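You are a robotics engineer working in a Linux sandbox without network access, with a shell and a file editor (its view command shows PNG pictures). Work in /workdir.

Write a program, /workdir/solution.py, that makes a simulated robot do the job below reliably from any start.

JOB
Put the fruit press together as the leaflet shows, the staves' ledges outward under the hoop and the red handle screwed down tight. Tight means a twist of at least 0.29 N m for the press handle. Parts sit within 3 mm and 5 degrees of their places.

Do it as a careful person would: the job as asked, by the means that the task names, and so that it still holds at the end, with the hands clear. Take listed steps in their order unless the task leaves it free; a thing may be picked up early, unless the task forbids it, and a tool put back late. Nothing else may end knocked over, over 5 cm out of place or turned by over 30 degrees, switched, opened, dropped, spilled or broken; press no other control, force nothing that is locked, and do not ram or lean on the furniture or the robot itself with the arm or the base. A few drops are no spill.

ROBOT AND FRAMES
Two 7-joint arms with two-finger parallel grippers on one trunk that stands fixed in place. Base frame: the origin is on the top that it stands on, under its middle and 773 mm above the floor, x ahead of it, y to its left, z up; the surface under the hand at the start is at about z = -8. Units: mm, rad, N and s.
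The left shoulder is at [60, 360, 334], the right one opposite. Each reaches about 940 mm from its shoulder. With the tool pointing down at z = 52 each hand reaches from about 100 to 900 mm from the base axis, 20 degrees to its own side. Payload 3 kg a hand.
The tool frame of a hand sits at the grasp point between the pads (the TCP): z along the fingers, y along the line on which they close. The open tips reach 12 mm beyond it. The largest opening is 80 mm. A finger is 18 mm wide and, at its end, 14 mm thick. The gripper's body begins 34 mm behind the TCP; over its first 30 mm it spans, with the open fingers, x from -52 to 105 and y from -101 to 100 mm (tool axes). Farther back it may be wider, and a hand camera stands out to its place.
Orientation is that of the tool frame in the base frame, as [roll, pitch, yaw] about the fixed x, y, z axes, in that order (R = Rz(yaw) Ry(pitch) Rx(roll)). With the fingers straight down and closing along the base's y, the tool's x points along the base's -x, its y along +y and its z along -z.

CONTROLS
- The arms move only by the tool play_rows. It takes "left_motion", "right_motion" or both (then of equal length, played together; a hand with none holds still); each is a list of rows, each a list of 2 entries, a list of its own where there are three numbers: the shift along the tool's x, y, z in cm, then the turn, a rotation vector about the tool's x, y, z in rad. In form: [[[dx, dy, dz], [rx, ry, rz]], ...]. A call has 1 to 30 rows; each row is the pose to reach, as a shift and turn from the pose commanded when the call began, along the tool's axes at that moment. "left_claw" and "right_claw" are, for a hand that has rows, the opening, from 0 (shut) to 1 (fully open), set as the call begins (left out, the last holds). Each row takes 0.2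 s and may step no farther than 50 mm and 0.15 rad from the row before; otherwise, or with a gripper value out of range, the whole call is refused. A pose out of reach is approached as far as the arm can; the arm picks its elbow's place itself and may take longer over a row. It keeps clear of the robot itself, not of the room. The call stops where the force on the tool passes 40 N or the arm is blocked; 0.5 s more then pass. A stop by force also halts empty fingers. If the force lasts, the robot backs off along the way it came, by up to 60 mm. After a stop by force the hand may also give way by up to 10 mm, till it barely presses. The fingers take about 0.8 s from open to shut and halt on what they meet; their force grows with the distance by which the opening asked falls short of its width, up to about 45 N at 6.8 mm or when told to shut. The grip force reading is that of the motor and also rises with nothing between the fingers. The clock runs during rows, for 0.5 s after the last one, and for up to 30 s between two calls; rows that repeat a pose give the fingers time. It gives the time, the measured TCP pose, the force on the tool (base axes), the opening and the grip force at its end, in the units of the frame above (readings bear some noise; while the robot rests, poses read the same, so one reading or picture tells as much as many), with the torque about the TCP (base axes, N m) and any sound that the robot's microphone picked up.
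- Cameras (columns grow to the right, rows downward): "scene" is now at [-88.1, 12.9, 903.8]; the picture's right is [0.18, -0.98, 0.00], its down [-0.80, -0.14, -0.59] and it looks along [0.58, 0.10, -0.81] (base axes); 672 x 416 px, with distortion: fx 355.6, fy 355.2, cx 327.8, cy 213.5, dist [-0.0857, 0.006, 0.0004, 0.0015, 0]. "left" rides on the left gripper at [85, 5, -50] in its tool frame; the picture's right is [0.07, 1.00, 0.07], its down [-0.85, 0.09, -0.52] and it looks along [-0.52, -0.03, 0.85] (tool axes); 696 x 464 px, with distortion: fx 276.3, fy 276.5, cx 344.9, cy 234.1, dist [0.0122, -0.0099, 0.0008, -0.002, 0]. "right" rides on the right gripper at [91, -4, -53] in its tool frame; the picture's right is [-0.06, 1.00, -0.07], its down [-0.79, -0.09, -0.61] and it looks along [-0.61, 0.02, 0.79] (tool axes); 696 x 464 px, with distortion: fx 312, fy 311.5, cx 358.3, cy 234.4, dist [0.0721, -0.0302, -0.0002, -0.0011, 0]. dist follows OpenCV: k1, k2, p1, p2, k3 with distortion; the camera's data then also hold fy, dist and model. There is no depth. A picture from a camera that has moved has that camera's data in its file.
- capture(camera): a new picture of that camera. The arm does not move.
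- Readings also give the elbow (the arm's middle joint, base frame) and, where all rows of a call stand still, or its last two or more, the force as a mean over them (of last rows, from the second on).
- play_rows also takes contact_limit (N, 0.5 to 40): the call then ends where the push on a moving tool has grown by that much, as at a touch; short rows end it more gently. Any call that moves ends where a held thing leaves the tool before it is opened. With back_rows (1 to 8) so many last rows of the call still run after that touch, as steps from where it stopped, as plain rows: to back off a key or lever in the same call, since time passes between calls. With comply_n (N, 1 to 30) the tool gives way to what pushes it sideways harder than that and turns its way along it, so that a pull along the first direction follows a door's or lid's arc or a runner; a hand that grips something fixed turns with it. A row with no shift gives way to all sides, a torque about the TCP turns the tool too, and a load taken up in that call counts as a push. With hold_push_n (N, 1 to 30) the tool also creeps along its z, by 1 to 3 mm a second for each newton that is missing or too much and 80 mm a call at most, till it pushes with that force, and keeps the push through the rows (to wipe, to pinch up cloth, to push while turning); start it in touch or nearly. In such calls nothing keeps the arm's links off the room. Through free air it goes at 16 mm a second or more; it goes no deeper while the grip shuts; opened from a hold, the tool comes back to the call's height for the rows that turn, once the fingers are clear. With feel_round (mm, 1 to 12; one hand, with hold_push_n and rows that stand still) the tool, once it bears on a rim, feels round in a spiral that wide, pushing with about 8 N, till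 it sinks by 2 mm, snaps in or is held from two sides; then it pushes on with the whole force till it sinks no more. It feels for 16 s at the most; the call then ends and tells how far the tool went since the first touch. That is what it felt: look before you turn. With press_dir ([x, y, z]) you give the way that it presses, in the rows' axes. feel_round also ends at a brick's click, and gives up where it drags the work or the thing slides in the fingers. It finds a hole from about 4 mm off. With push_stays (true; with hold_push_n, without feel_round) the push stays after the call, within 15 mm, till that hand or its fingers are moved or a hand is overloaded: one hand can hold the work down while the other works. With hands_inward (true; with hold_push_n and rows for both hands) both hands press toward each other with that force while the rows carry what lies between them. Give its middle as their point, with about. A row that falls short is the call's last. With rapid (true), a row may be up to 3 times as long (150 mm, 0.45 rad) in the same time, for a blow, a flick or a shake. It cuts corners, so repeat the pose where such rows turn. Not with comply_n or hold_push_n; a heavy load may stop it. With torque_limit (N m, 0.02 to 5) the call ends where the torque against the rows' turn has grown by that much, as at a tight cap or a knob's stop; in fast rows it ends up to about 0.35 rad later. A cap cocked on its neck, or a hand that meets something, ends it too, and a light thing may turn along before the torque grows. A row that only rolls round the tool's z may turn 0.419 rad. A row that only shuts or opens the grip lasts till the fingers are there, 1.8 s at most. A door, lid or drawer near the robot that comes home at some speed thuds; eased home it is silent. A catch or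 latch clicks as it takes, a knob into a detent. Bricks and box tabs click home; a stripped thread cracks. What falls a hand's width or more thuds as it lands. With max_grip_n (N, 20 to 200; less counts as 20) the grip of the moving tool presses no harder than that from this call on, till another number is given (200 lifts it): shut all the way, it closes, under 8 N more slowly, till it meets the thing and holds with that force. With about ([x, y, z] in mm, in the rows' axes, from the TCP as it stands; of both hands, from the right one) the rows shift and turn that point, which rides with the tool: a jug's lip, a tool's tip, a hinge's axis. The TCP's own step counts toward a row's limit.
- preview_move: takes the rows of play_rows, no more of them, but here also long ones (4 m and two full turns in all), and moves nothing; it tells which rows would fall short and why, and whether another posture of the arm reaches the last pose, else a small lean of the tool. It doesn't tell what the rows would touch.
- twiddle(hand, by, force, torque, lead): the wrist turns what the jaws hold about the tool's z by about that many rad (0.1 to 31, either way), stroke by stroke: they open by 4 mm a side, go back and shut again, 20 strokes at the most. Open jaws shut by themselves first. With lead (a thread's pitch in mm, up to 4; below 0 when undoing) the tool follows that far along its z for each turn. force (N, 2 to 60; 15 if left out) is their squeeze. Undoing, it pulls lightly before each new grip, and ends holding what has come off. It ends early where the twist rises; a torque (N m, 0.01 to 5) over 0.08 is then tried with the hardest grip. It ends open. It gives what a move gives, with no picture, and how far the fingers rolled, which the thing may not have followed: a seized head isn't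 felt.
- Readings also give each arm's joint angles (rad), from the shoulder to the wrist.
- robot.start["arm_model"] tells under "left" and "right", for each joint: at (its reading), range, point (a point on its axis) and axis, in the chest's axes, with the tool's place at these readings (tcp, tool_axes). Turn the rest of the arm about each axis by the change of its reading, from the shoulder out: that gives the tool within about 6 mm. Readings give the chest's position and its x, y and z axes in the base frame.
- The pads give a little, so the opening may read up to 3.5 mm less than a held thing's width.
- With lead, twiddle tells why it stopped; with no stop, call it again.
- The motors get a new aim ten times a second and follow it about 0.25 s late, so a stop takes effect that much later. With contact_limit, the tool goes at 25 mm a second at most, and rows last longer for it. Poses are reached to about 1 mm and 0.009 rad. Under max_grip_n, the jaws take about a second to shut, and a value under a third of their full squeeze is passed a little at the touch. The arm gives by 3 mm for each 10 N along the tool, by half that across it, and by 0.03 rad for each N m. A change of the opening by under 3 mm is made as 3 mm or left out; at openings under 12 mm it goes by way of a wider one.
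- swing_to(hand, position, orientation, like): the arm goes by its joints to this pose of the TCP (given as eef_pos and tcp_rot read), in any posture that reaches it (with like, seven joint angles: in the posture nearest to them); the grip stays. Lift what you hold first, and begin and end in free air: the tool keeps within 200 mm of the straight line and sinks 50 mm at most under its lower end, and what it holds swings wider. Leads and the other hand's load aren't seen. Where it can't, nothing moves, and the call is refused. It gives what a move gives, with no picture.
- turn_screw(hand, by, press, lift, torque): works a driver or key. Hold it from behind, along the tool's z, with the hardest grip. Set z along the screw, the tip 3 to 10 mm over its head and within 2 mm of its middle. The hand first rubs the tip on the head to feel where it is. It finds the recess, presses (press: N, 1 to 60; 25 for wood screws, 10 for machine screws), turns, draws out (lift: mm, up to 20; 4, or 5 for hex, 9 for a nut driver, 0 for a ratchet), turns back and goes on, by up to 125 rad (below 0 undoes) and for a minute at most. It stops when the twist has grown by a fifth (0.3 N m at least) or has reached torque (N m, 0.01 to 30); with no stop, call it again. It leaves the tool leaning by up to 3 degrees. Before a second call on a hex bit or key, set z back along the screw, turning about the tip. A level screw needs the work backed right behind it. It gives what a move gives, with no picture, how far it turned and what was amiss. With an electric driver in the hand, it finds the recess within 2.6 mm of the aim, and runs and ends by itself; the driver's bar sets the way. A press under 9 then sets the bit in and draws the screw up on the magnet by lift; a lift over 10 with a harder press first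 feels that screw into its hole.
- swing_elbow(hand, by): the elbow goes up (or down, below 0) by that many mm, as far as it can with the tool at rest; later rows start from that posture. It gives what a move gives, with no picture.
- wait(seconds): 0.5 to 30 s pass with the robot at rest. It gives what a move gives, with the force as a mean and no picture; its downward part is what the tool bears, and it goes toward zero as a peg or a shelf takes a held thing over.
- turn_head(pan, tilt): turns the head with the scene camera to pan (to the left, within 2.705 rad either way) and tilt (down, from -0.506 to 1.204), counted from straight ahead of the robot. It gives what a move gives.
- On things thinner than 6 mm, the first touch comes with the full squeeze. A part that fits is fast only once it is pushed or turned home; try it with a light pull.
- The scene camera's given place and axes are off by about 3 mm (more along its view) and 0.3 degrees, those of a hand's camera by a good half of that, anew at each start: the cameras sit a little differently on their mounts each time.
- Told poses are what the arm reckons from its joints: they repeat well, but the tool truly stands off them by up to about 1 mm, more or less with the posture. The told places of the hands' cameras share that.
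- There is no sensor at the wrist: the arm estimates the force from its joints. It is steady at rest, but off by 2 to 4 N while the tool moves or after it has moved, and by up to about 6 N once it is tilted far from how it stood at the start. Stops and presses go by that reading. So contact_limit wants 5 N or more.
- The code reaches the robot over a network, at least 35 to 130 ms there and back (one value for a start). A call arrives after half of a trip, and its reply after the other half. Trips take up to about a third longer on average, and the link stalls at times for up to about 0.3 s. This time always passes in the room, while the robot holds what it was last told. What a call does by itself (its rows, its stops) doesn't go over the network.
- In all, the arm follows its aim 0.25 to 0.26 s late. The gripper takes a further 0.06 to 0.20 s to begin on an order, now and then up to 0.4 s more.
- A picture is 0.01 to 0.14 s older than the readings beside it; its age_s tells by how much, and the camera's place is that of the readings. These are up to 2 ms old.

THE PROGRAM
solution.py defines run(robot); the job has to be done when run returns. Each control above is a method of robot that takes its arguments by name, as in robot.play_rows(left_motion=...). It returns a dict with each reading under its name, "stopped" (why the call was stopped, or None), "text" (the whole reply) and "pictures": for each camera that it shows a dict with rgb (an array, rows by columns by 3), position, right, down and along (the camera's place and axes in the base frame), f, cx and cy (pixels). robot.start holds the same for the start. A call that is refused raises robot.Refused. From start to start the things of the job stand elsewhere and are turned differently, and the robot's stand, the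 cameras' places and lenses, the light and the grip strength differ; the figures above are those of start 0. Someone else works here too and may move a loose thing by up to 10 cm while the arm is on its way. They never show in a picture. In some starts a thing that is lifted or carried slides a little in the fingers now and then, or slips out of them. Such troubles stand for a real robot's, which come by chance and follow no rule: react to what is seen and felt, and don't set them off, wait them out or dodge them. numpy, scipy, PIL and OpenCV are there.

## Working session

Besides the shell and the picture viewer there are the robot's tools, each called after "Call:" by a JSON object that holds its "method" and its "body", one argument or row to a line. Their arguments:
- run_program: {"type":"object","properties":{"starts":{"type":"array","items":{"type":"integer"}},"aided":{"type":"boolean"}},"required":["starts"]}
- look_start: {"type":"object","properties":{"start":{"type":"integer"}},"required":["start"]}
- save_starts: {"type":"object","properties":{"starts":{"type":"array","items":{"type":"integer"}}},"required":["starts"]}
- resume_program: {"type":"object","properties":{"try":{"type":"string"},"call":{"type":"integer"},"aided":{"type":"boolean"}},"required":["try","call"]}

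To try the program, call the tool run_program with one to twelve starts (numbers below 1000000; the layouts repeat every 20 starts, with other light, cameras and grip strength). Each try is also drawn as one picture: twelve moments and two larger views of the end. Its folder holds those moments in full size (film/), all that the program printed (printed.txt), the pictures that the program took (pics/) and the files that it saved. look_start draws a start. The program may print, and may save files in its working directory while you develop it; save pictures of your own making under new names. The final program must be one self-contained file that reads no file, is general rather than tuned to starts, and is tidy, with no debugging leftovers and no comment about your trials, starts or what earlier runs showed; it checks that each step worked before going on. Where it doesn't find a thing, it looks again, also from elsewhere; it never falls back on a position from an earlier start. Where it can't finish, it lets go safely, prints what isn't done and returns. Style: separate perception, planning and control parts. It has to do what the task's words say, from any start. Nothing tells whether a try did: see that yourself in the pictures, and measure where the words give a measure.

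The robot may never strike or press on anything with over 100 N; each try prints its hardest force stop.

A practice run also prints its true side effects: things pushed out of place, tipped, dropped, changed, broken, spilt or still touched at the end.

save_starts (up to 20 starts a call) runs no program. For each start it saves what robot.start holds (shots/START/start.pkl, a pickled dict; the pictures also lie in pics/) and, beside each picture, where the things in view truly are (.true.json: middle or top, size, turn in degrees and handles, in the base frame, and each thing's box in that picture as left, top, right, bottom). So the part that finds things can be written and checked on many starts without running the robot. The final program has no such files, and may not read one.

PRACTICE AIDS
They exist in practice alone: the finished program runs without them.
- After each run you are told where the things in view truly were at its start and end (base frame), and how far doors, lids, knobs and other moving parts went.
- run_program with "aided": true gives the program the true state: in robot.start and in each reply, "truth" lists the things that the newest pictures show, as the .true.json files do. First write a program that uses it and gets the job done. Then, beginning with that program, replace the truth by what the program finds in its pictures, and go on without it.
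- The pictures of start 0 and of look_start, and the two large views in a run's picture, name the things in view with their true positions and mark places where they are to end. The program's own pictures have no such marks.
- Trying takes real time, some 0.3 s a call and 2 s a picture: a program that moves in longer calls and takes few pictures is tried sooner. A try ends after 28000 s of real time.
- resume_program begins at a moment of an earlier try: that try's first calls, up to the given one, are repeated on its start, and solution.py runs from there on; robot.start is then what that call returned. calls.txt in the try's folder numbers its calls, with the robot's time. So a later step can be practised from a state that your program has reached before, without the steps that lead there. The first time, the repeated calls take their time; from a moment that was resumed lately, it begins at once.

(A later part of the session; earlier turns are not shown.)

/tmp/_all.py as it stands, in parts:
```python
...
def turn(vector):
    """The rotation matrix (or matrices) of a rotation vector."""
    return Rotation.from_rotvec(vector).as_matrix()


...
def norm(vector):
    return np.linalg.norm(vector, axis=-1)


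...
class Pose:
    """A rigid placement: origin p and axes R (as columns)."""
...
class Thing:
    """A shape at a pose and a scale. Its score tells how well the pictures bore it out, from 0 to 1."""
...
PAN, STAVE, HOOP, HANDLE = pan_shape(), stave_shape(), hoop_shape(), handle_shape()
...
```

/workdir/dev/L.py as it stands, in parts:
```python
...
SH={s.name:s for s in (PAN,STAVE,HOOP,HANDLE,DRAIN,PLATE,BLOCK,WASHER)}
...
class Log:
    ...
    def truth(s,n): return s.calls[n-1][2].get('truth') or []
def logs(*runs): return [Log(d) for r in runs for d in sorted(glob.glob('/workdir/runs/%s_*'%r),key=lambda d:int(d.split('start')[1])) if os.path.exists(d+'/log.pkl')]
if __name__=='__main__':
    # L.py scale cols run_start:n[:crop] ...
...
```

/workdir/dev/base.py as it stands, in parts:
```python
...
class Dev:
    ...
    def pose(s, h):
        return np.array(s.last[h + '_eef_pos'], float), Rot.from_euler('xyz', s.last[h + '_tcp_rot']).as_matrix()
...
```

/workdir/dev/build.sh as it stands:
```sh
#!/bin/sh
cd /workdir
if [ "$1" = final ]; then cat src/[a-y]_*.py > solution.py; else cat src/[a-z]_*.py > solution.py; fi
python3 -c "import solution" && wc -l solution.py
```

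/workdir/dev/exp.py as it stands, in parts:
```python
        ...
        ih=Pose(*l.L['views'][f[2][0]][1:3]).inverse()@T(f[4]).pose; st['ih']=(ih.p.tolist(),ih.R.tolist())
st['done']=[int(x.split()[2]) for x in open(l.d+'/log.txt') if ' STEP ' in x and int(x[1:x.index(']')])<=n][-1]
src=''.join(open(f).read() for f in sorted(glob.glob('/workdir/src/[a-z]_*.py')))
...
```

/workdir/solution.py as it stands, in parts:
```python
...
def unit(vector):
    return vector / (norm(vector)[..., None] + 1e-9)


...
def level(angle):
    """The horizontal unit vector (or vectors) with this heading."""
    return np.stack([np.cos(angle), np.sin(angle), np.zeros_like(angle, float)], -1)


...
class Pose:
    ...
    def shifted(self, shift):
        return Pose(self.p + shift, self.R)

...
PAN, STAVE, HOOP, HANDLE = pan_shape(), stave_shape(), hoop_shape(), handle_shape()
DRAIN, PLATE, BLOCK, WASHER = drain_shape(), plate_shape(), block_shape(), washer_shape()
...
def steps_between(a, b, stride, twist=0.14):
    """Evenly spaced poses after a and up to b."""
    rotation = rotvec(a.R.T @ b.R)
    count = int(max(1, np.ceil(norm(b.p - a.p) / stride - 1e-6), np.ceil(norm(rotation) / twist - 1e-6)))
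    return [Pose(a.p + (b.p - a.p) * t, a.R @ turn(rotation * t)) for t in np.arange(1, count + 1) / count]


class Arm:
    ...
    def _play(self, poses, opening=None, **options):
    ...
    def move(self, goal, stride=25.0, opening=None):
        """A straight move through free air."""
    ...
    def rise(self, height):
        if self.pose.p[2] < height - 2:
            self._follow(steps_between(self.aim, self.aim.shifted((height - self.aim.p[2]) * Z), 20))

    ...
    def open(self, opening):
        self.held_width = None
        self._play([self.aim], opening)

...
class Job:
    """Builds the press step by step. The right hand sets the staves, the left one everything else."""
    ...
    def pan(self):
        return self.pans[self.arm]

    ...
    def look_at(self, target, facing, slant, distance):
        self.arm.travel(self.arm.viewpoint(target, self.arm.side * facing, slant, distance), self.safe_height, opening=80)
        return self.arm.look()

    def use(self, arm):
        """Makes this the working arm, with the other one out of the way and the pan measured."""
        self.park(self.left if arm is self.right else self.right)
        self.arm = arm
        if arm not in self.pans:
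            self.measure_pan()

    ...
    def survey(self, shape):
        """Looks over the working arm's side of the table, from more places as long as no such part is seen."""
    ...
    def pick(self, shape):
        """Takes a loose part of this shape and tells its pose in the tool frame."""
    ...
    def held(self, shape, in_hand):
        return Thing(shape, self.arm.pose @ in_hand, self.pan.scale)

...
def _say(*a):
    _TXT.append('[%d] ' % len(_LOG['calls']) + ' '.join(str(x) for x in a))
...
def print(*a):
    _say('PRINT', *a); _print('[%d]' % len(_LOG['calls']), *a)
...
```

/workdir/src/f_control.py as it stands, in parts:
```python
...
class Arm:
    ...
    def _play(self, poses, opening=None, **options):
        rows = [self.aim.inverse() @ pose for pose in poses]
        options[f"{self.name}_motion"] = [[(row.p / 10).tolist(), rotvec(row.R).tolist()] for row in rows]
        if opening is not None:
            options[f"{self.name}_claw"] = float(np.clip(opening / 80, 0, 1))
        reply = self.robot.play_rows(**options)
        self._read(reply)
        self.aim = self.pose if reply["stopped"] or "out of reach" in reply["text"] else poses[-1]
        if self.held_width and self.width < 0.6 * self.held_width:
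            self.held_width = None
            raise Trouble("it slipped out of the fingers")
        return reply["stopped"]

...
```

Call:
{"method": "resume_program", "body": {
  "try": "015_start1",
  "call": 253,
  "aided": true
}}

```text
start 1: the program ran to its end; ended at 452 s after 70 calls; force stops 0; side effects: press hoop is still touched; picture: runs/019_start1/film.png
truly, at the start (base frame, mm): fruit press pan middle [584.0, -1.0, 70.0], turned 115.0 degrees; press drain plate middle [672.0, 335.0, 30.0], turned -50.0 degrees; press stave middle [482.0, -367.0, 44.0], turned 77.0 degrees; press stave middle [449.0, -278.0, 44.0], turned 94.0 degrees; press stave middle [448.0, -202.0, 44.0], turned 84.0 degrees; press stave middle [516.0, -375.0, 44.0], turned 95.0 degrees; press stave middle [514.0, -300.0, 44.0], turned 85.0 degrees; press stave middle [544.0, -215.0, 44.0], turned 87.0 degrees; press stave middle [597.0, -367.0, 44.0], turned 74.0 degrees; press stave middle [590.0, -300.0, 44.0], turned 86.0 degrees; press stave middle [620.0, -218.0, 44.0], turned 87.0 degrees; press stave middle [676.0, -298.0, 44.0], turned 94.0 degrees; press hoop middle [520.0, 347.0, 8.0], turned 111.0 degrees; pressing plate middle [581.0, 223.0, 15.0], turned -76.0 degrees; round press block middle [741.0, 242.0, 8.0], turned 148.0 degrees; round press block middle [769.0, 462.0, 0.0], turned -78.0 degrees
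truly, at the end (base frame, mm): fruit press pan middle [584.0, -1.0, 70.0], turned 115.0 degrees; press drain plate middle [579.0, -3.0, 35.0], turned -45.0 degrees; press stave middle [557.0, 43.0, 62.0], turned -156.0 degrees; press stave middle [589.0, 47.0, 48.0], turned 169.0 degrees; press stave middle [617.0, 32.0, 48.0], turned 133.0 degrees; press stave middle [630.0, 3.0, 48.0], turned 97.0 degrees; press stave middle [624.0, -29.0, 48.0], turned 61.0 degrees; press stave middle [601.0, -51.0, 48.0], turned 25.0 degrees; press stave middle [541.0, -39.0, 48.0], turned -47.0 degrees; press stave middle [569.0, -54.0, 48.0], turned -11.0 degrees; press stave middle [527.0, -10.0, 48.0], turned -83.0 degrees; press stave middle [534.0, 22.0, 48.0], turned -119.0 degrees; press hoop middle [579.0, -3.0, 96.0], turned 114.0 degrees; pressing plate middle [581.0, 223.0, 15.0], turned -76.0 degrees; round press block middle [769.0, 462.0, 0.0], turned -78.0 degrees; brass thrust ring middle [322.0, 279.0, -3.0], turned -22.0 degrees
[4] yaw 9 [-0.2, 4.0] ([([1.0, 0.0], 1)], [(127, -1, 1, 91.0)])
[6]     -2 0 3.6 ([([2.0, -2.0], 1)], [(90, -1, 1, 91.0), (163, 0, 1, 91.0), (127, -2, 2, 92.0)])
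[8]     2 0 4.1 ([([0.0, 1.0], 1)], [(162, 1, 1, 91.0)])
[10]     0 0 4.6 ([([0.0, -1.0], 1)], [(91, 0, 1, 91.0)])
[14]    up -1.7 ([([0.0, -1.0], 1)], [(91, 0, 1, 94.0)]) -1.9 ([([0.0, 0.0], 1)], [(162, 1, 0, 103.0)])
[18] yaw 18 [-0.4, 3.6] ([([0.0, -1.0], 1)], [])
[20]     -2 0 3.9 ([([2.0, -1.0], 1)], [(90, -1, 1, 91.0), (163, 0, 1, 91.0), (126, 0, 1, 91.0)])
[22]     2 0 4.9 ([([0.0, 0.0], 1)], [])
[24]     0 0 5.3 ([([0.0, -1.0], 1)], [(91, 0, 1, 91.0)])
[28]    up -1.2 ([([0.0, 0.0], 1)], [(90, 0, 0, 93.0)]) -1.3 ([([0.0, 0.0], 1)], [(90, 0, 0, 105.0)])
[32] yaw -4.5 [-0.4, 3.6] ([([1.0, 0.0], 1)], [(126, 0, 1, 91.0)])
[34]     -2 0 4.1 ([([2.0, -2.0], 1)], [(91, 0, 1, 91.0), (163, 0, 1, 92.0), (127, -2, 3, 92.0)])
[36]     2 0 4.5 ([([1.0, 0.0], 1)], [(127, -2, 2, 92.0)])
[38]     0 0 3.1 ([([0.0, -1.0], 1)], [])
[42]    up -1.6 ([([0.0, -1.0], 1)], [(90, 0, 0, 94.0)]) -1.5 ([([0.0, 0.0], 1)], [(90, 0, 0, 106.0)])
[46] yaw -13 [0.1, 3.9] ([([1.0, -1.0], 1)], [])
[48]     -2 0 3.8 ([([1.0, -3.0], 1)], [(90, -2, 3, 92.0), (54, -1, 1, 92.0), (18, 0, 1, 91.0), (126, 0, 1, 92.0)])
[50]     2 0 4.1 ([([1.0, 0.0], 1)], [])
[52]     0 0 3.6 ([([0.0, -1.0], 1)], [(90, -1, 2, 92.0)])
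[56]    up -1.8 ([([1.0, 0.0], 1)], [(90, -1, 1, 93.0)]) -2.6 ([([1.0, 0.0], 1)], [(90, -1, 1, 105.0)])
[60] yaw 0 [-1.0, 3.1] ([([1.0, -1.0], 1)], [])
[62]     -2 0 2.7 ([([1.0, -2.0], 1)], [(91, 0, 1, 91.0), (54, 0, 1, 91.0), (127, -1, 1, 91.0)])
[64]     2 0 3.8 ([([0.0, 0.0], 1)], [])
[66]     0 0 3.6 ([([0.0, -1.0], 1)], [(90, -1, 1, 91.0)])
[70]    up -2.2 ([([0.0, 0.0], 1)], [(90, -1, 1, 93.0)]) -2.1 ([([0.0, 0.0], 1)], [(91, 0, 1, 105.0)])
last step None calls 70 real 128
```

```bash
cd /workdir/dev; python3 - <<'E'
from L import *
m=Log('018_7').L['start']['arm_model']['right']
print({k:(np.round(v,2).tolist() if k!='joints' else '') for k,v in m.items()})
for j in m['joints']: print(j)
E
./build.sh; cat >> ../solution.py <<'E'
def _run(robot):
    job=Job(robot); rnd=np.random.default_rng(int(robot.start['right_eef_pos'][0]*10))
    def drop(shape):
        a=job.arm
        try:
            job.survey(shape); ih=job.pick(shape)
        except Trouble as t:
            print(shape.name,t); a.open(a.width+10); a.rise(job.safe_height); return
        p0=a.pose; h=job.held(shape,ih).pose.p; lift=110 if shape is STAVE else 170
        goal=job.pan.pose.p+(52*level(rnd.uniform(-3,0)) if shape is STAVE else 0*X); d=(goal-h)*(1,1,0); f=rnd.choice([rnd.uniform(0,.6),rnd.uniform(.5,.95)])
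        a.rise(p0.p[2]+lift); a.move(a.aim.shifted(d*f-unit(d)*25)); w=a.width; a.held_width=None
        spot=h+d*f
        a._play(steps_between(a.aim,a.aim.shifted(unit(d)*60),20),w+20)
        for facing in (0.1,1.5,2.9,4.3):
            try: v=job.look_at(spot,facing,0.45,300)
            except Trouble as t: print(t)
        _say('DROP',shape.name,'|',*spot)
    job.use(job.left)
    for s in (DRAIN,HOOP,PLATE,BLOCK,WASHER,HANDLE,DRAIN): drop(s)
    job.use(job.right)
    for k in range(10): drop(STAVE)
E
```

```text
1291 solution.pyTraceback (most recent call last):
  File "<stdin>", line 3, in <module>
    return _wrapfunc(a, 'round', decimals=decimals, out=out)
    return _wrapit(obj, method, *args, **kwds)
    result = getattr(arr, method)(*args, **kwds)
numpy._core._exceptions._UFuncOutputCastingError: Cannot cast ufunc 'multiply' output from dtype('float64') to dtype('bool') with casting rule 'same_kind'
```

Call:
{"method": "run_program", "body": {
  "starts": [21,23,25,28],
  "aided": true
}}

```text
start 21: the program ran to its end; ended at 678 s after 397 calls; force stops 0; side effects: press hoop was dropped, not set down; press handle was dropped, not set down; press drain was dropped, not set down; press plate was dropped, not set down; picture: runs/020_start21/film.png
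truly, at the start (base frame, mm): fruit press pan middle [584.0, -1.0, 70.0], turned 115.0 degrees; press drain plate middle [672.0, 335.0, 30.0], turned -50.0 degrees; press stave middle [482.0, -367.0, 44.0], turned 77.0 degrees; press stave middle [449.0, -278.0, 44.0], turned 94.0 degrees; press stave middle [448.0, -202.0, 44.0], turned 84.0 degrees; press stave middle [516.0, -375.0, 44.0], turned 95.0 degrees; press stave middle [514.0, -300.0, 44.0], turned 85.0 degrees; press stave middle [544.0, -215.0, 44.0], turned 87.0 degrees; press stave middle [597.0, -366.0, 44.0], turned 74.0 degrees; press stave middle [590.0, -300.0, 44.0], turned 86.0 degrees; press stave middle [620.0, -218.0, 44.0], turned 87.0 degrees; press stave middle [676.0, -298.0, 44.0], turned 94.0 degrees; press hoop middle [520.0, 347.0, 8.0], turned 111.0 degrees; pressing plate middle [581.0, 223.0, 15.0], turned -76.0 degrees; round press block middle [741.0, 242.0, 8.0], turned 148.0 degrees; round press block middle [769.0, 462.0, 0.0], turned -78.0 degrees
truly, at the end (base frame, mm): fruit press pan middle [584.0, -1.0, 70.0], turned 115.0 degrees; press drain plate middle [587.0, 39.0, 51.0], turned -50.0 degrees; press stave middle [481.0, -436.0, 12.0], turned -88.0 degrees; press stave middle [413.0, -276.0, 25.0], turned 85.0 degrees; press stave middle [448.0, -202.0, 44.0], turned 84.0 degrees; press stave middle [561.0, -359.0, 21.0], turned 177.0 degrees; press stave middle [470.0, -329.0, 8.0], turned 82.0 degrees; press stave middle [470.0, -97.0, -1.0], turned -104.0 degrees; press stave middle [592.0, -222.0, 7.0], turned -179.0 degrees; press stave middle [559.0, -299.0, 17.0], turned 83.0 degrees; press stave middle [593.0, -44.0, 43.0], turned 55.0 degrees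; press stave middle [647.0, -201.0, 8.0], turned 169.0 degrees; press hoop middle [573.0, 45.0, 27.0], turned 114.0 degrees; pressing plate middle [569.0, 92.0, 46.0], turned -85.0 degrees; round press block middle [739.0, 238.0, 8.0], turned 148.0 degrees; round press block middle [641.0, 143.0, 4.0], turned -80.0 degrees
[137] washer the left arm fell short: out of reach
[197] drain plate it is not to be seen
ion.py", line 1302, in drop
    a.rise(p0.p[2]+lift); a.move(a.aim.shifted(d*f-unit(d)*25)); w=a.width; a.held_width=None
    ~~~~~~^^^^^^^^^^^^^^
  File "solution.py", line 854, in rise
    self._follow(steps_between(self.aim, self.aim.shifted((height - self.aim.p[2]) * Z), 20))
    ~~~~~~~~~~~~^^^^^^^^^^^^^^^^^^^^^^^^^^^^^^^^^^^^^^^^^^^^^^^^^^^^^^^^^^^^^^^^^^^^^^^^^^^^^
  File "solution.py", line 830, in _follow
    stopped = self._play(part, opening)
  File "solution.py", line 819, in _play
    raise Trouble("it slipped out of the fingers")
<run_path>.Trouble: it slipped out of the fingers

last step None calls 397 real 569

start 23: the program ran to its end; ended at 794 s after 482 calls; force stops 0; side effects: press handle was dropped, not set down; press drain was dropped, not set down; press hoop was dropped, not set down; picture: runs/020_start23/film.png
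truly, at the start (base frame, mm): fruit press pan middle [509.0, 59.0, 69.0], turned 86.0 degrees; press drain plate middle [580.0, 394.0, 29.0], turned 137.0 degrees; press stave middle [397.0, -326.0, 43.0], turned 83.0 degrees; press stave middle [400.0, -240.0, 43.0], turned 98.0 degrees; press stave middle [435.0, -172.0, 43.0], turned 86.0 degrees; press stave middle [473.0, -341.0, 43.0], turned 92.0 degrees; press stave middle [510.0, -251.0, 43.0], turned 92.0 degrees; press stave middle [481.0, -176.0, 43.0], turned 85.0 degrees; press stave middle [566.0, -334.0, 43.0], turned 88.0 degrees; press stave middle [548.0, -269.0, 43.0], turned 86.0 degrees; press stave middle [588.0, -166.0, 43.0], turned 95.0 degrees; press stave middle [629.0, -256.0, 43.0], turned 88.0 degrees; press hoop middle [376.0, 404.0, 6.0], turned -160.0 degrees; pressing plate middle [467.0, 281.0, 14.0], turned 112.0 degrees; round press block middle [643.0, 248.0, 7.0], turned 90.0 degrees; round press block middle [641.0, 317.0, 7.0], turned 94.0 degrees
truly, at the end (base frame, mm): fruit press pan middle [509.0, 59.0, 69.0], turned 86.0 degrees; press drain plate middle [540.0, 193.0, 26.0], turned 130.0 degrees; press stave middle [518.0, -146.0, 10.0], turned 126.0 degrees; press stave middle [457.0, -220.0, 6.0], turned -15.0 degrees; press stave middle [568.0, -32.0, 13.0], turned 42.0 degrees; press stave middle [461.0, -30.0, -2.0], turned -97.0 degrees; press stave middle [466.0, -107.0, 5.0], turned -141.0 degrees; press stave middle [489.0, -93.0, 7.0], turned 34.0 degrees; press stave middle [526.0, -234.0, 12.0], turned 88.0 degrees; press stave middle [529.0, -59.0, -2.0], turned 158.0 degrees; press stave middle [645.0, -163.0, 6.0], turned 84.0 degrees; press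 stave middle [582.0, -23.0, -1.0], turned -9.0 degrees; press hoop middle [387.0, 378.0, 7.0], turned -160.0 degrees; pressing plate middle [537.0, 296.0, 14.0], turned 118.0 degrees; round press block middle [651.0, 260.0, 7.0], turned 90.0 degrees; round press block middle [641.0, 317.0, 7.0], turned 94.0 degrees
[82] pressing plate it is not where it was
[123] washer the fingers met something on the way down
last step None calls 482 real 637

start 25: the program ran to its end; ended at 829 s after 494 calls; force stops 0; side effects: press drain was dropped, not set down; press plate was dropped, not set down; press handle was dropped, not set down; press hoop was dropped, not set down; picture: runs/020_start25/film.png
truly, at the start (base frame, mm): fruit press pan middle [523.0, 70.0, 70.0], turned 105.0 degrees; press drain plate middle [496.0, 453.0, 29.0], turned -22.0 degrees; press stave middle [407.0, -341.0, 43.0], turned 103.0 degrees; press stave middle [394.0, -249.0, 43.0], turned 98.0 degrees; press stave middle [432.0, -151.0, 43.0], turned 80.0 degrees; press stave middle [483.0, -333.0, 43.0], turned 95.0 degrees; press stave middle [476.0, -254.0, 43.0], turned 103.0 degrees; press stave middle [478.0, -158.0, 43.0], turned 94.0 degrees; press stave middle [557.0, -317.0, 43.0], turned 101.0 degrees; press stave middle [559.0, -233.0, 43.0], turned 86.0 degrees; press stave middle [553.0, -164.0, 43.0], turned 77.0 degrees; press stave middle [635.0, -226.0, 43.0], turned 96.0 degrees; press hoop middle [383.0, 383.0, 5.0], turned -69.0 degrees; pressing plate middle [497.0, 307.0, 13.0], turned 70.0 degrees; round press block middle [598.0, 286.0, 5.0], turned -121.0 degrees; round press block middle [593.0, 357.0, 5.0], turned 53.0 degrees
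truly, at the end (base frame, mm): fruit press pan middle [523.0, 70.0, 70.0], turned 105.0 degrees; press drain plate middle [510.0, 270.0, 18.0], turned 16.0 degrees; press stave middle [458.0, -188.0, 11.0], turned 113.0 degrees; press stave middle [394.0, -249.0, 43.0], turned 98.0 degrees; press stave middle [574.0, -59.0, 1.0], turned 29.0 degrees; press stave middle [546.0, -121.0, 3.0], turned -1.0 degrees; press stave middle [606.0, -37.0, 6.0], turned -156.0 degrees; press stave middle [502.0, -122.0, 12.0], turned -167.0 degrees; press stave middle [533.0, -190.0, 11.0], turned -170.0 degrees; press stave middle [567.0, -30.0, -3.0], turned 142.0 degrees; press stave middle [626.0, -7.0, -4.0], turned 42.0 degrees; press stave middle [488.0, 25.0, 65.0], turned 96.0 degrees; press hoop middle [566.0, 336.0, 5.0], turned 17.0 degrees; pressing plate middle [549.0, 84.0, 40.0], turned -7.0 degrees; round press block middle [571.0, 168.0, -3.0], turned -165.0 degrees; round press block middle [592.0, 356.0, 5.0], turned 53.0 degrees
[138] washer it is not where it was
last step None calls 494 real 689

start 28: the program ran to its end; ended at 872 s after 533 calls; force stops 0; side effects: press handle was dropped, not set down; press plate was dropped, not set down; press drain was dropped, not set down; press hoop was dropped, not set down; picture: runs/020_start28/film.png
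truly, at the start (base frame, mm): fruit press pan middle [511.0, -54.0, 71.0], turned 96.0 degrees; press drain plate middle [580.0, 367.0, 33.0], turned 103.0 degrees; press stave middle [366.0, -403.0, 46.0], turned 67.0 degrees; press stave middle [390.0, -326.0, 46.0], turned 85.0 degrees; press stave middle [376.0, -234.0, 46.0], turned 68.0 degrees; press stave middle [457.0, -412.0, 46.0], turned 85.0 degrees; press stave middle [465.0, -333.0, 46.0], turned 85.0 degrees; press stave middle [472.0, -254.0, 46.0], turned 85.0 degrees; press stave middle [511.0, -408.0, 46.0], turned 65.0 degrees; press stave middle [559.0, -328.0, 46.0], turned 98.0 degrees; press stave middle [530.0, -258.0, 46.0], turned 85.0 degrees; press stave middle [587.0, -341.0, 46.0], turned 89.0 degrees; press hoop middle [396.0, 316.0, 10.0], turned -173.0 degrees; pressing plate middle [569.0, 167.0, 18.0], turned -9.0 degrees; round press block middle [712.0, 167.0, 10.0], turned -99.0 degrees; round press block middle [686.0, 245.0, 10.0], turned 157.0 degrees
truly, at the end (base frame, mm): fruit press pan middle [512.0, -104.0, 71.0], turned 96.0 degrees; press drain plate middle [578.0, 65.0, 18.0], turned -160.0 degrees; press stave middle [414.0, -265.0, 22.0], turned 149.0 degrees; press stave middle [436.0, -333.0, 25.0], turned 100.0 degrees; press stave middle [499.0, -210.0, 26.0], turned 145.0 degrees; press stave middle [439.0, -297.0, 20.0], turned 6.0 degrees; press stave middle [531.0, -306.0, 15.0], turned -58.0 degrees; press stave middle [424.0, -235.0, 10.0], turned 6.0 degrees; press stave middle [490.0, -195.0, 7.0], turned 74.0 degrees; press stave middle [452.0, -194.0, 17.0], turned -2.0 degrees; press stave middle [481.0, -290.0, 10.0], turned 87.0 degrees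; press stave middle [515.0, -228.0, 9.0], turned -27.0 degrees; press hoop middle [460.0, 74.0, 7.0], turned -172.0 degrees; pressing plate middle [564.0, 141.0, 18.0], turned -9.0 degrees; round press block middle [636.0, 66.0, 3.0], turned -99.0 degrees; round press block middle [704.0, 225.0, 10.0], turned 141.0 degrees
[172] the left hand does not get to its goal
[230] the left hand does not get to its goal
[532] stave it is not to be seen
last step None calls 533 real 712
```

```bash
cd /workdir/dev; cat > drops.py <<'E'
from L import *
def drops():
    for l in logs('020'):
        for x in open(l.d+'/log.txt'):
            if ' DROP ' in x:
                n=int(x[1:x.index(']')]); name=x.split(' DROP ')[1].split(' |')[0]; spot=np.array(x.split('|')[1].split(),float)
                o=max(k for k in range(1,n) if l.calls[k-1][0]=='play_rows' and 0 in (l.calls[k-1][1].get('left_claw'),l.calls[k-1][1].get('right_claw')))
                ns=[k for k in l.L['views'] if o<k<=n]; h=l.L['views'][ns[0]][0]
                cal=[y for y in open(l.d+'/log.txt') if ' CAL ' in y and int(y[1:y.index(']')])<n][-1].split('CAL')[1].replace('[',' ').replace(']',' ').split()
                pan=Thing(PAN,Pose(np.array(cal[:3],float),turn(np.radians(float(cal[5]))*Z)),float(cal[3]))
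                yield l,SH[name],spot,ns,pan
if __name__=='__main__':
    ims=[]
    for l,s,spot,ns,pan in drops():
        key={'drain plate':'drain','pressing plate':'pressing','washer':'ring','handle':'handle'}.get(s.name,s.name)
        before=[x['centre'] for k in range(ns[0]-25,ns[0]-8) for x in l.truth(k)]
        t={str(x['centre']):x for k in ns for x in l.truth(k) if key in x['name'] and min(norm(np.subtract(before,x['centre'])))>3}
        print(l.name,ns[0],len(ns),s.name[:5],'r%.0f'%norm((spot-pan.pose.p)[:2]),[(round(norm(np.subtract(x['centre'],spot)[:2])),round(x['centre'][2]-pan.pose.p[2]),x['tilt']) for x in t.values()],end='; ')
E
python3 drops.py; python3 L.py 0.67 3 020_21:165,385::raw 020_23:470::raw 020_25:170,485::raw 020_28:480::raw
```

```text
020_21 35 4 drain r42 [(4, 59, 0)]; 020_21 63 4 hoop r37 [(13, 35, 3)]; 020_21 91 4 press r151 [(57, 54, 3)]; 020_21 119 4 block r151 [(11, 12, 11)]; 020_21 157 4 handl r314 []; 020_21 234 4 stave r286 [(18, 50, 0)]; 020_21 262 4 stave r139 [(73, 14, 90)]; 020_21 290 4 stave r64 [(21, 49, 72)]; 020_21 318 4 stave r258 [(183, 31, 64), (143, 14, 90), (74, 50, 9), (38, 13, 84), (53, 23, 77)]; 020_21 346 4 stave r128 [(71, 5, 84)]; 020_21 374 4 stave r362 [(43, 27, 101)]; 020_23 35 4 drain r148 [(8, 34, 8)]; 020_23 63 4 hoop r316 [(23, 14, 0)]; 020_23 102 4 block r230 [(20, 14, 0)]; 020_23 146 4 handl r184 []; 020_23 174 4 drain r112 [(27, 33, 8)]; 020_23 221 4 stave r168 [(63, 7, 90)]; 020_23 249 4 stave r217 [(72, 14, 84)]; 020_23 277 4 stave r227 [(67, 20, 90)]; 020_23 305 4 stave r149 [(41, 6, 84)]; 020_23 333 4 stave r93 [(69, 17, 84)]; 020_23 361 4 stave r158 [(21, 12, 84), (12, 14, 96)]; 020_23 389 4 stave r100 [(41, 6, 84), (59, 17, 102)]; 020_23 417 4 stave r61 [(52, 21, 105)]; 020_23 445 4 stave r195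 [(60, 18, 102), (48, 15, 96)]; 020_23 473 4 stave r229 [(66, 14, 84)]; 020_25 35 4 drain r144 [(3, 35, 7)]; 020_25 63 4 hoop r215 [(29, 29, 14)]; 020_25 91 4 press r80 [(74, 49, 138)]; 020_25 119 4 block r102 [(13, 6, 0)]; 020_25 158 4 handl r233 []; 020_25 186 4 drain r84 [(119, 27, 110)]; 020_25 232 4 stave r90 [(26, 45, 0)]; 020_25 260 4 stave r177 [(74, 6, 84)]; 020_25 288 4 stave r87 [(45, 18, 114)]; 020_25 316 4 stave r322 [(66, 21, 90)]; 020_25 344 4 stave r51 [(25, 75, 0)]; 020_25 372 4 stave r135 [(51, 14, 85)]; 020_25 401 4 stave r137 [(55, 22, 89), (123, 21, 90)]; 020_25 429 4 stave r64 [(71, 17, 105), (74, 6, 84)]; 020_25 457 4 stave r49 [(94, 11, 103), (153, 13, 75)]; 020_25 485 4 stave r194 [(77, 21, 90)]; 020_28 50 4 drain r349 [(18, 37, 0)]; 020_28 78 4 hoop r185 [(0, 11, 5)]; 020_28 106 4 press r241 [(9, 22, 0)]; 020_28 134 4 block r215 [(2, 7, 0)]; 020_28 162 3 washe r127 []; 020_28 192 4 handl r406 []; 020_28 220 3 drain r105 [(86, 22, 117)]; 020_28 268 4 stave r78 [(52, 13, 81)]; 020_28 296 4 stave r123 [(70, 50, 9), (37, 27, 90), (80, 14, 90)]; 020_28 324 4 stave r111 [(25, 20, 79), (13, 31, 121), (46, 13, 78)]; 020_28 352 4 stave r95 [(65, 14, 90), (17, 12, 75), (3, 25, 105)]; 020_28 380 4 stave r207 [(63, 19, 90)]; 020_28 408 4 stave r239 [(46, 24, 91)]; 020_28 436 4 stave r235 [(44, 29, 60)]; 020_28 464 4 stave r68 [(40, 32, 91), (35, 25, 104)]; 020_28 492 4 stave r121 [(80, 26, 100), (119, 29, 61), (42, 21, 104)]; 
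```

View /workdir/v/a.png

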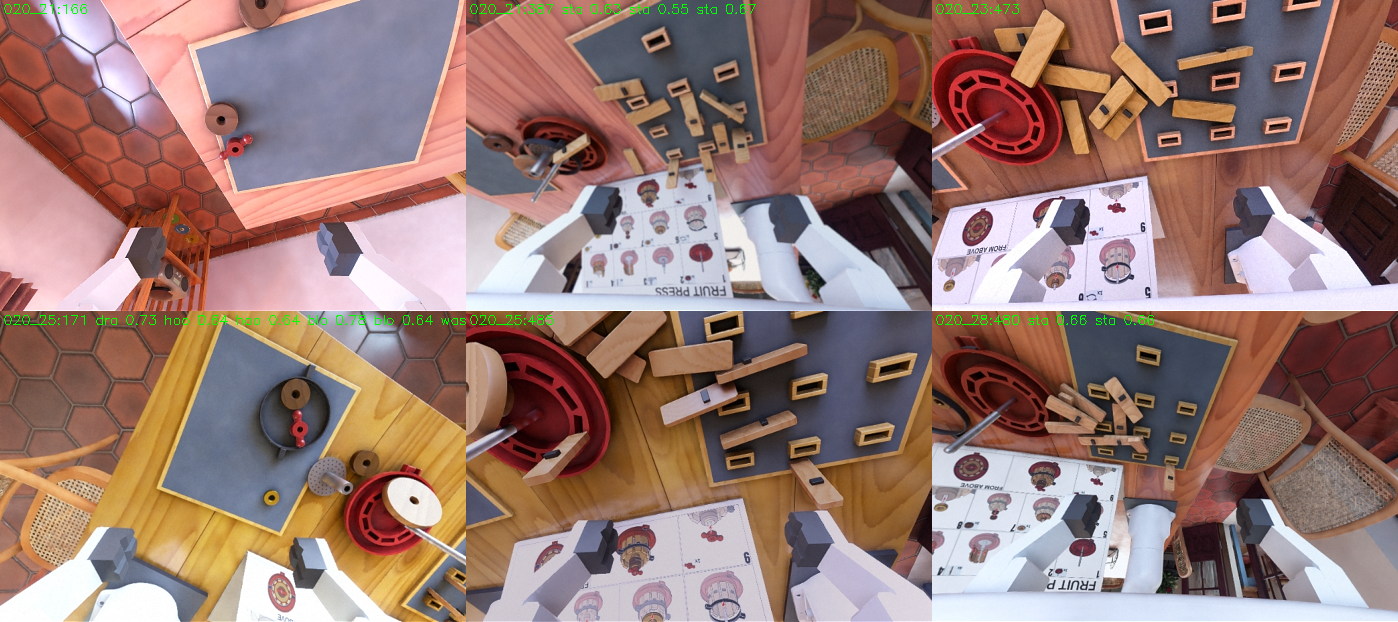

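```bash
cd /workdir && wc -l src/*.py && cat src/a_geometry.py src/b_shapes.py
```

```text
  218 src/a_geometry.py
  124 src/b_shapes.py
  233 src/c_vision.py
  110 src/d_finding.py
   88 src/e_planning.py
  152 src/f_control.py
  309 src/g_job.py
   57 src/z_dev.py
 1291 total
"""Puts the fruit press together: drain plate, staves, hoop, pressing plate, blocks, washer and handle.

The file has five parts: geometry (frames and the parts' shapes), perception (finding shapes in the
hand cameras' pictures), planning (grasps and free places), control (moving one arm) and the job.
Lengths are in mm, angles in rad, all in the base frame unless a name says otherwise.
"""
import copy
import functools
import itertools

import cv2
import numpy as np
from scipy.spatial.transform import Rotation

# ======================================================================================================
# Geometry
# ======================================================================================================

X, Y, Z = np.eye(3)


def turn(vector):
    """The rotation matrix (or matrices) of a rotation vector."""
    return Rotation.from_rotvec(vector).as_matrix()


def rotvec(matrix):
    return Rotation.from_matrix(matrix).as_rotvec()


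def norm(vector):
    return np.linalg.norm(vector, axis=-1)


def unit(vector):
    return vector / (norm(vector)[..., None] + 1e-9)


def heading(vector):
    return np.arctan2(vector[1], vector[0])


def level(angle):
    """The horizontal unit vector (or vectors) with this heading."""
    return np.stack([np.cos(angle), np.sin(angle), np.zeros_like(angle, float)], -1)


def wrap(angle):
    return (angle + np.pi) % (2 * np.pi) - np.pi


def angle_between(a, b):
    return np.arctan2(norm(np.cross(a, b)), a @ b)


def swing(a, b):
    """The smallest rotation that takes direction a to direction b."""
    return turn(unit(np.cross(a, b)) * angle_between(a, b))


class Pose:
    """A rigid placement: origin p and axes R (as columns)."""

    def __init__(self, p=(0, 0, 0), R=None):
        self.p = np.array(p, float)
        self.R = np.eye(3) if R is None else np.array(R, float)
        self.x, self.y, self.z = self.R.T

    def __call__(self, points):
        return np.asarray(points, float) @ self.R.T + self.p

    def __matmul__(self, other):
        return Pose(self(other.p), self.R @ other.R)

    def local(self, points):
        return (points - self.p) @ self.R

    def inverse(self):
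        return Pose(-self.p @ self.R, self.R.T)

    def shifted(self, shift):
        return Pose(self.p + shift, self.R)

    def turned(self, rotation, about):
        return Pose(about + rotation @ (self.p - about), rotation @ self.R)


class Shape:
    """The edges by which a thing is seen and the solids (boxes, tubes round z) that it fills."""

    def __init__(self, name, height=0.0, radius=0.0):
        self.name, self.height, self.radius = name, height, radius
        self.edges = np.zeros((0, 3, 3))  # point, tangent, direction of the lighter side (0 if unknown)
        self.boxes, self.tubes, self.barrels, self.balls = [], [], [], []

    def _add(self, points, tangents, light):
        self.edges = np.concatenate([self.edges, np.stack(np.broadcast_arrays(points, tangents, light), 1)])

    def line(self, a, b, count, light=(0, 0, 0)):
        a, b = np.array(a, float), np.array(b, float)
        self._add(a + (b - a) * np.linspace(0, 1, count + 2)[1:-1, None], unit(b - a), np.array(light, float))

    def circle(self, radius, z, count, light=0, centre=(0, 0, 0)):
        """A level circle; light is +1 where it is lighter outside and -1 where it is lighter inside."""
        out = level((np.arange(count) + 0.5) * 2 * np.pi / count)
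        self._add(out * radius + z * Z + centre, np.cross(Z, out), out * light)

    def box(self, low, high, spacing=None):
        """A solid box, with edge points about that far apart."""
        low, high = np.minimum(low, high).astype(float), np.maximum(low, high).astype(float)
        self.boxes.append((low, high))
        corners = [np.array(c) for c in itertools.product(*zip(low, high))]
        for a, b in itertools.combinations(corners, 2):
            if spacing and np.count_nonzero(a - b) == 1:
                self.line(a, b, max(1, int(norm(b - a) / spacing)))

    def tube(self, inner, outer, bottom, top, count=0):
        """A solid tube, with so many edge points on each outer rim."""
        self.tubes.append((inner, outer, bottom, top))
        if count:
            self.circle(outer, top, count)
        if count and top - bottom > 5:
            self.circle(outer, bottom, count)
            self.barrels.append((outer, bottom, top))

    def ball(self, centre, radius):
        self.balls.append((centre, radius))
        self.box(centre - 0.6 * radius, centre + 0.6 * radius)

    def edges_from(self, eye):
        """The fixed edges, and the outlines of balls and barrels as this eye has them."""
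        edges = [self.edges]
        for centre, radius in self.balls:
            sight = unit(eye - centre)
            out = level(np.arange(16) * np.pi / 8) @ swing(Z, sight).T
            edges.append(np.stack([centre + radius * out, np.cross(sight, out), 0 * out], 1))
        for radius, bottom, top in self.barrels:
            if norm(eye[:2]) > 1.3 * radius:
                heights = np.linspace(bottom, top, int((top - bottom) / 4.3) + 2)[1:-1, None] * Z
                for side in (-1, 1):
                    out = level(heading(eye) + side * np.arccos(radius / norm(eye[:2])))
                    edges.append(np.stack(np.broadcast_arrays(out * radius + heights, Z, 0 * Z), 1))
        return np.concatenate(edges)

    def edges_seen(self, eye):
        edges = self.edges_from(eye)
        return edges[~self.hides(edges[:, 0], eye, -0.1)]

    def hides(self, points, eye, margin):
        """Which of the points the solids, grown by the margin, hide from the eye."""
        ray = eye - points
        ray[np.abs(ray) < 1e-9] = 1e-9
        hidden = np.zeros(len(points), bool)
        for low, high in self.boxes:
            a, b = (low - margin - points) / ray, (high + margin - points) / ray
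            hidden |= np.maximum(np.minimum(a, b).max(1), 0) < np.minimum(np.maximum(a, b).min(1), 1)
        nearest = -(points * ray)[:, :2].sum(1) / (ray * ray)[:, :2].sum(1)
        for inner, outer, bottom, top in self.tubes:
            ends = (np.array([[bottom - margin], [top + margin]]) - points[:, 2]) / ray[:, 2]
            a, b = np.clip(np.sort(ends, 0), 0, 1)
            at_a, at_b, least = (norm((points + t[:, None] * ray)[:, :2]) for t in (a, b, np.clip(nearest, a, b)))
            hidden |= (a < b) & (least < outer + margin) & (np.maximum(at_a, at_b) > inner - margin)
        return hidden

    def cloud(self):
        """Points a few mm apart all over the solids."""
        def ticks(a, b):
            return np.linspace(a, b, int((b - a) / 7) + 2)
        points = [list(itertools.product(*map(ticks, low, high))) for low, high in self.boxes]
        for inner, outer, bottom, top in self.tubes:
            points += [r * level(ticks(0, 2 * np.pi * r) / r) + z * Z
                       for r in ticks(max(inner, 1), outer) for z in ticks(bottom, top)]
        return np.concatenate(points)

    def distance(self, points):
        """How far each point is from the solids; below 0 inside them."""
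        gaps = [np.maximum(low - points, points - high) for low, high in self.boxes]
        polar = np.c_[norm(points[:, :2]), points[:, 2]]
        gaps += [np.maximum((inner, bottom) - polar, polar - (outer, top)) for inner, outer, bottom, top in self.tubes]
        return np.min([norm(np.maximum(gap, 0)) + np.minimum(gap.max(1), 0) for gap in gaps], 0)


class Thing:
    """A shape at a pose and a scale. Its score tells how well the pictures bore it out, from 0 to 1."""

    def __init__(self, shape, pose, scale=1.0, score=0.0):
        self.shape, self.pose, self.scale, self.score = shape, pose, scale, score

    def at(self, pose):
        return Thing(self.shape, pose, self.scale, self.score)

    def world(self, points):
        return self.pose(np.asarray(points, float) * self.scale)

    def local(self, points):
        return self.pose.local(points) / self.scale

    def distance(self, points):
        return self.shape.distance(self.local(points)) * self.scale

    @property
    def middle(self):
        return self.world(self.shape.height / 2 * Z)

    @property
    def top(self):
        return self.world(self.shape.height * Z)

    @property
    def tilt(self):
        return angle_between(self.pose.z, Z)

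    @property
    def cloud(self):
        return self.world(self.shape.cloud)


# The parts at scale 1, each with z up from its underside. The pan's x points to the spout, a stave's x
# to its ledge, the hoop's x to a lug and the handle's x along a wing.
FLOOR, RING_TOP, SPINDLE_TOP = 13.0, 30.0, 161.0
SLOTS, SLOT_RADIUS = 10, 52.0
LEDGE_TOP = 60.0
MAT = 8.0
THREAD_PITCH = 1.5


def slot_frame(index):
    """Where a stave stands in the pan, counted to the left from the spout."""
    axes = turn((index + 0.5) * 2 * np.pi / SLOTS * Z)
    return Pose(SLOT_RADIUS * axes[:, 0] + FLOOR * Z, axes)


def pan_shape():
    pan = Shape("pan", SPINDLE_TOP, 100.0)
    for index, side in itertools.product(range(SLOTS), (-1, 1)):
        slot, z = slot_frame(index), RING_TOP - FLOOR
        pan.line(slot([4.82 * side, -13.3, z]), slot([4.82 * side, 13.3, z]), 5, side * slot.x)
        pan.line(slot([-4.82, 13.3 * side, z]), slot([4.82, 13.3 * side, z]), 2, side * slot.y)
    pan.circle(41.9, RING_TOP, 40, 1)
    pan.circle(64.0, RING_TOP, 70, -1)
    pan.circle(83.8, 28, 70, 1)
    pan.circle(87.9, 28, 70)
    for y in (-14.6, -11.3, 11.3, 14.6):
        pan.line((88, y, 23.3), (100, y, 23.3), 4)
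        pan.line((100, y, 10.4), (100, y, 23.3), 2)
    pan.line((100, -14, 10.4), (100, 14, 10.4), 6)
    for tube in ((0, 87.9, 0, FLOOR), (41.9, 64, 0, RING_TOP), (83.8, 87.9, 0, 28), (0, 5, 0, SPINDLE_TOP)):
        pan.tube(*tube)
    return pan


def stave_shape(ht=4.4, hw=12.95, H=90.0, tw=11.1, lw=7.0, lx=9.6, l0=52.6, l1=59.5):
    stave = Shape("stave", 90.0, 15.0)
    stave.box((-ht, -hw, 0), (ht, hw, H - 5))
    stave.box((-ht, -tw, 0), (ht, tw, H))
    stave.box((0, -lw, l0), (lx, lw, l1))
    for side in (-1, 1):
        for z in (0, H):
            stave.line((side * ht, -tw, z), (side * ht, tw, z), 10)
        for x in (-ht, ht):
            stave.line((x, side * hw, 1), (x, side * hw, H - 4), 22)
        stave.line((-ht, side * tw, H), (ht, side * tw, H), 2)
        for x in (ht, lx):
            stave.line((x, side * lw, l0), (x, side * lw, l1), 1, side * Y)
        for z in (l0, l1):
            stave.line((ht, side * lw, z), (lx, side * lw, z), 1, side * Y)
    for x in (ht, lx):
        stave.line((x, -lw, l0), (x, lw, l0), 4, -Z)
    stave.line((ht, -lw, l1), (ht, lw, l1), 4, Z)
    return stave


def round_shape(name, hole, *steps):
    """A part that goes on the spindle: its hole's radius, then radius, bottom and top of each step."""
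    part = Shape(name, steps[-1][2], steps[0][0])
    for radius, bottom, top in steps:
        part.tube(hole, radius, bottom, top, int(16 + radius))
    part.circle(hole, steps[0][1], 16)
    part.circle(hole, part.height, 16)
    return part


def drain_shape(hole=5.65, r=40.0, h=4.0, r2=10.75, H=62.0):
    return round_shape("drain plate", hole, (r, 0, h), (r2, h, H))


def plate_shape(hole=5.6, r=45.0, b=2.8, h=11.8, r2=17.8, H=30.0):
    return round_shape("pressing plate", hole, (r, b, h), (r2, h, H))


def block_shape(hole=7.4, r=24.55, h=14.0):
    return round_shape("block", hole, (r, 0, h))


def washer_shape(hole=6.7, r=14.5, h=8.0):
    return round_shape("washer", hole, (r, 0, h))


def handle_shape(hole=5.25, r=13.65, h=18.0, bx=24.9, bz=10.7, br=7.7):
    handle = round_shape("handle", hole, (r, 0, h))
    handle.radius = bx + br
    for side in (-1, 1):
        handle.ball(np.array([side * bx, 0, bz]), br)
    handle.box((-bx, -5, bz - 5), (bx, 5, bz + 5))
    return handle


def hoop_shape(ri=59.7, ro=62.4, h=14.0, lx=83.8, lw=5.9, l0=0.6, l1=13.0):
    hoop = Shape("hoop", h, lx)
    hoop.tube(ri, ro, 0, h, 70)
    for z in (0, h):
        hoop.circle(ri, z, 70)
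    for side in (-1, 1):
        hoop.box((side * (ro - 1), -lw, l0), (side * lx, lw, l1), 3)
    return hoop


def finger_shape(opening):
    """The two fingers and the palm in the tool frame."""
    fingers = Shape("fingers")
    fingers.box((-24, -101, -100), (24, 101, -34))
    for side in (-1, 1):
        inner = side * opening / 2
        for half_width, thickness, back, front in ((9, 14, -6, 12), (10, 21, -20, -6), (11, 27, -36, -20)):
            fingers.box((-half_width, inner, back), (half_width, inner + side * thickness, front))
    return fingers


def hand_shape(opening):
    """Fingers, palm, connector, camera and wrist in the tool frame."""
    hand = finger_shape(opening)
    hand.box((-52, -18, -100), (0, 18, -42))
    hand.box((0, -30, -100), (108, 30, -42))
    hand.tube(0, 55, -260, -100)
    return hand


PAN, STAVE, HOOP, HANDLE = pan_shape(), stave_shape(), hoop_shape(), handle_shape()
DRAIN, PLATE, BLOCK, WASHER = drain_shape(), plate_shape(), block_shape(), washer_shape()
```

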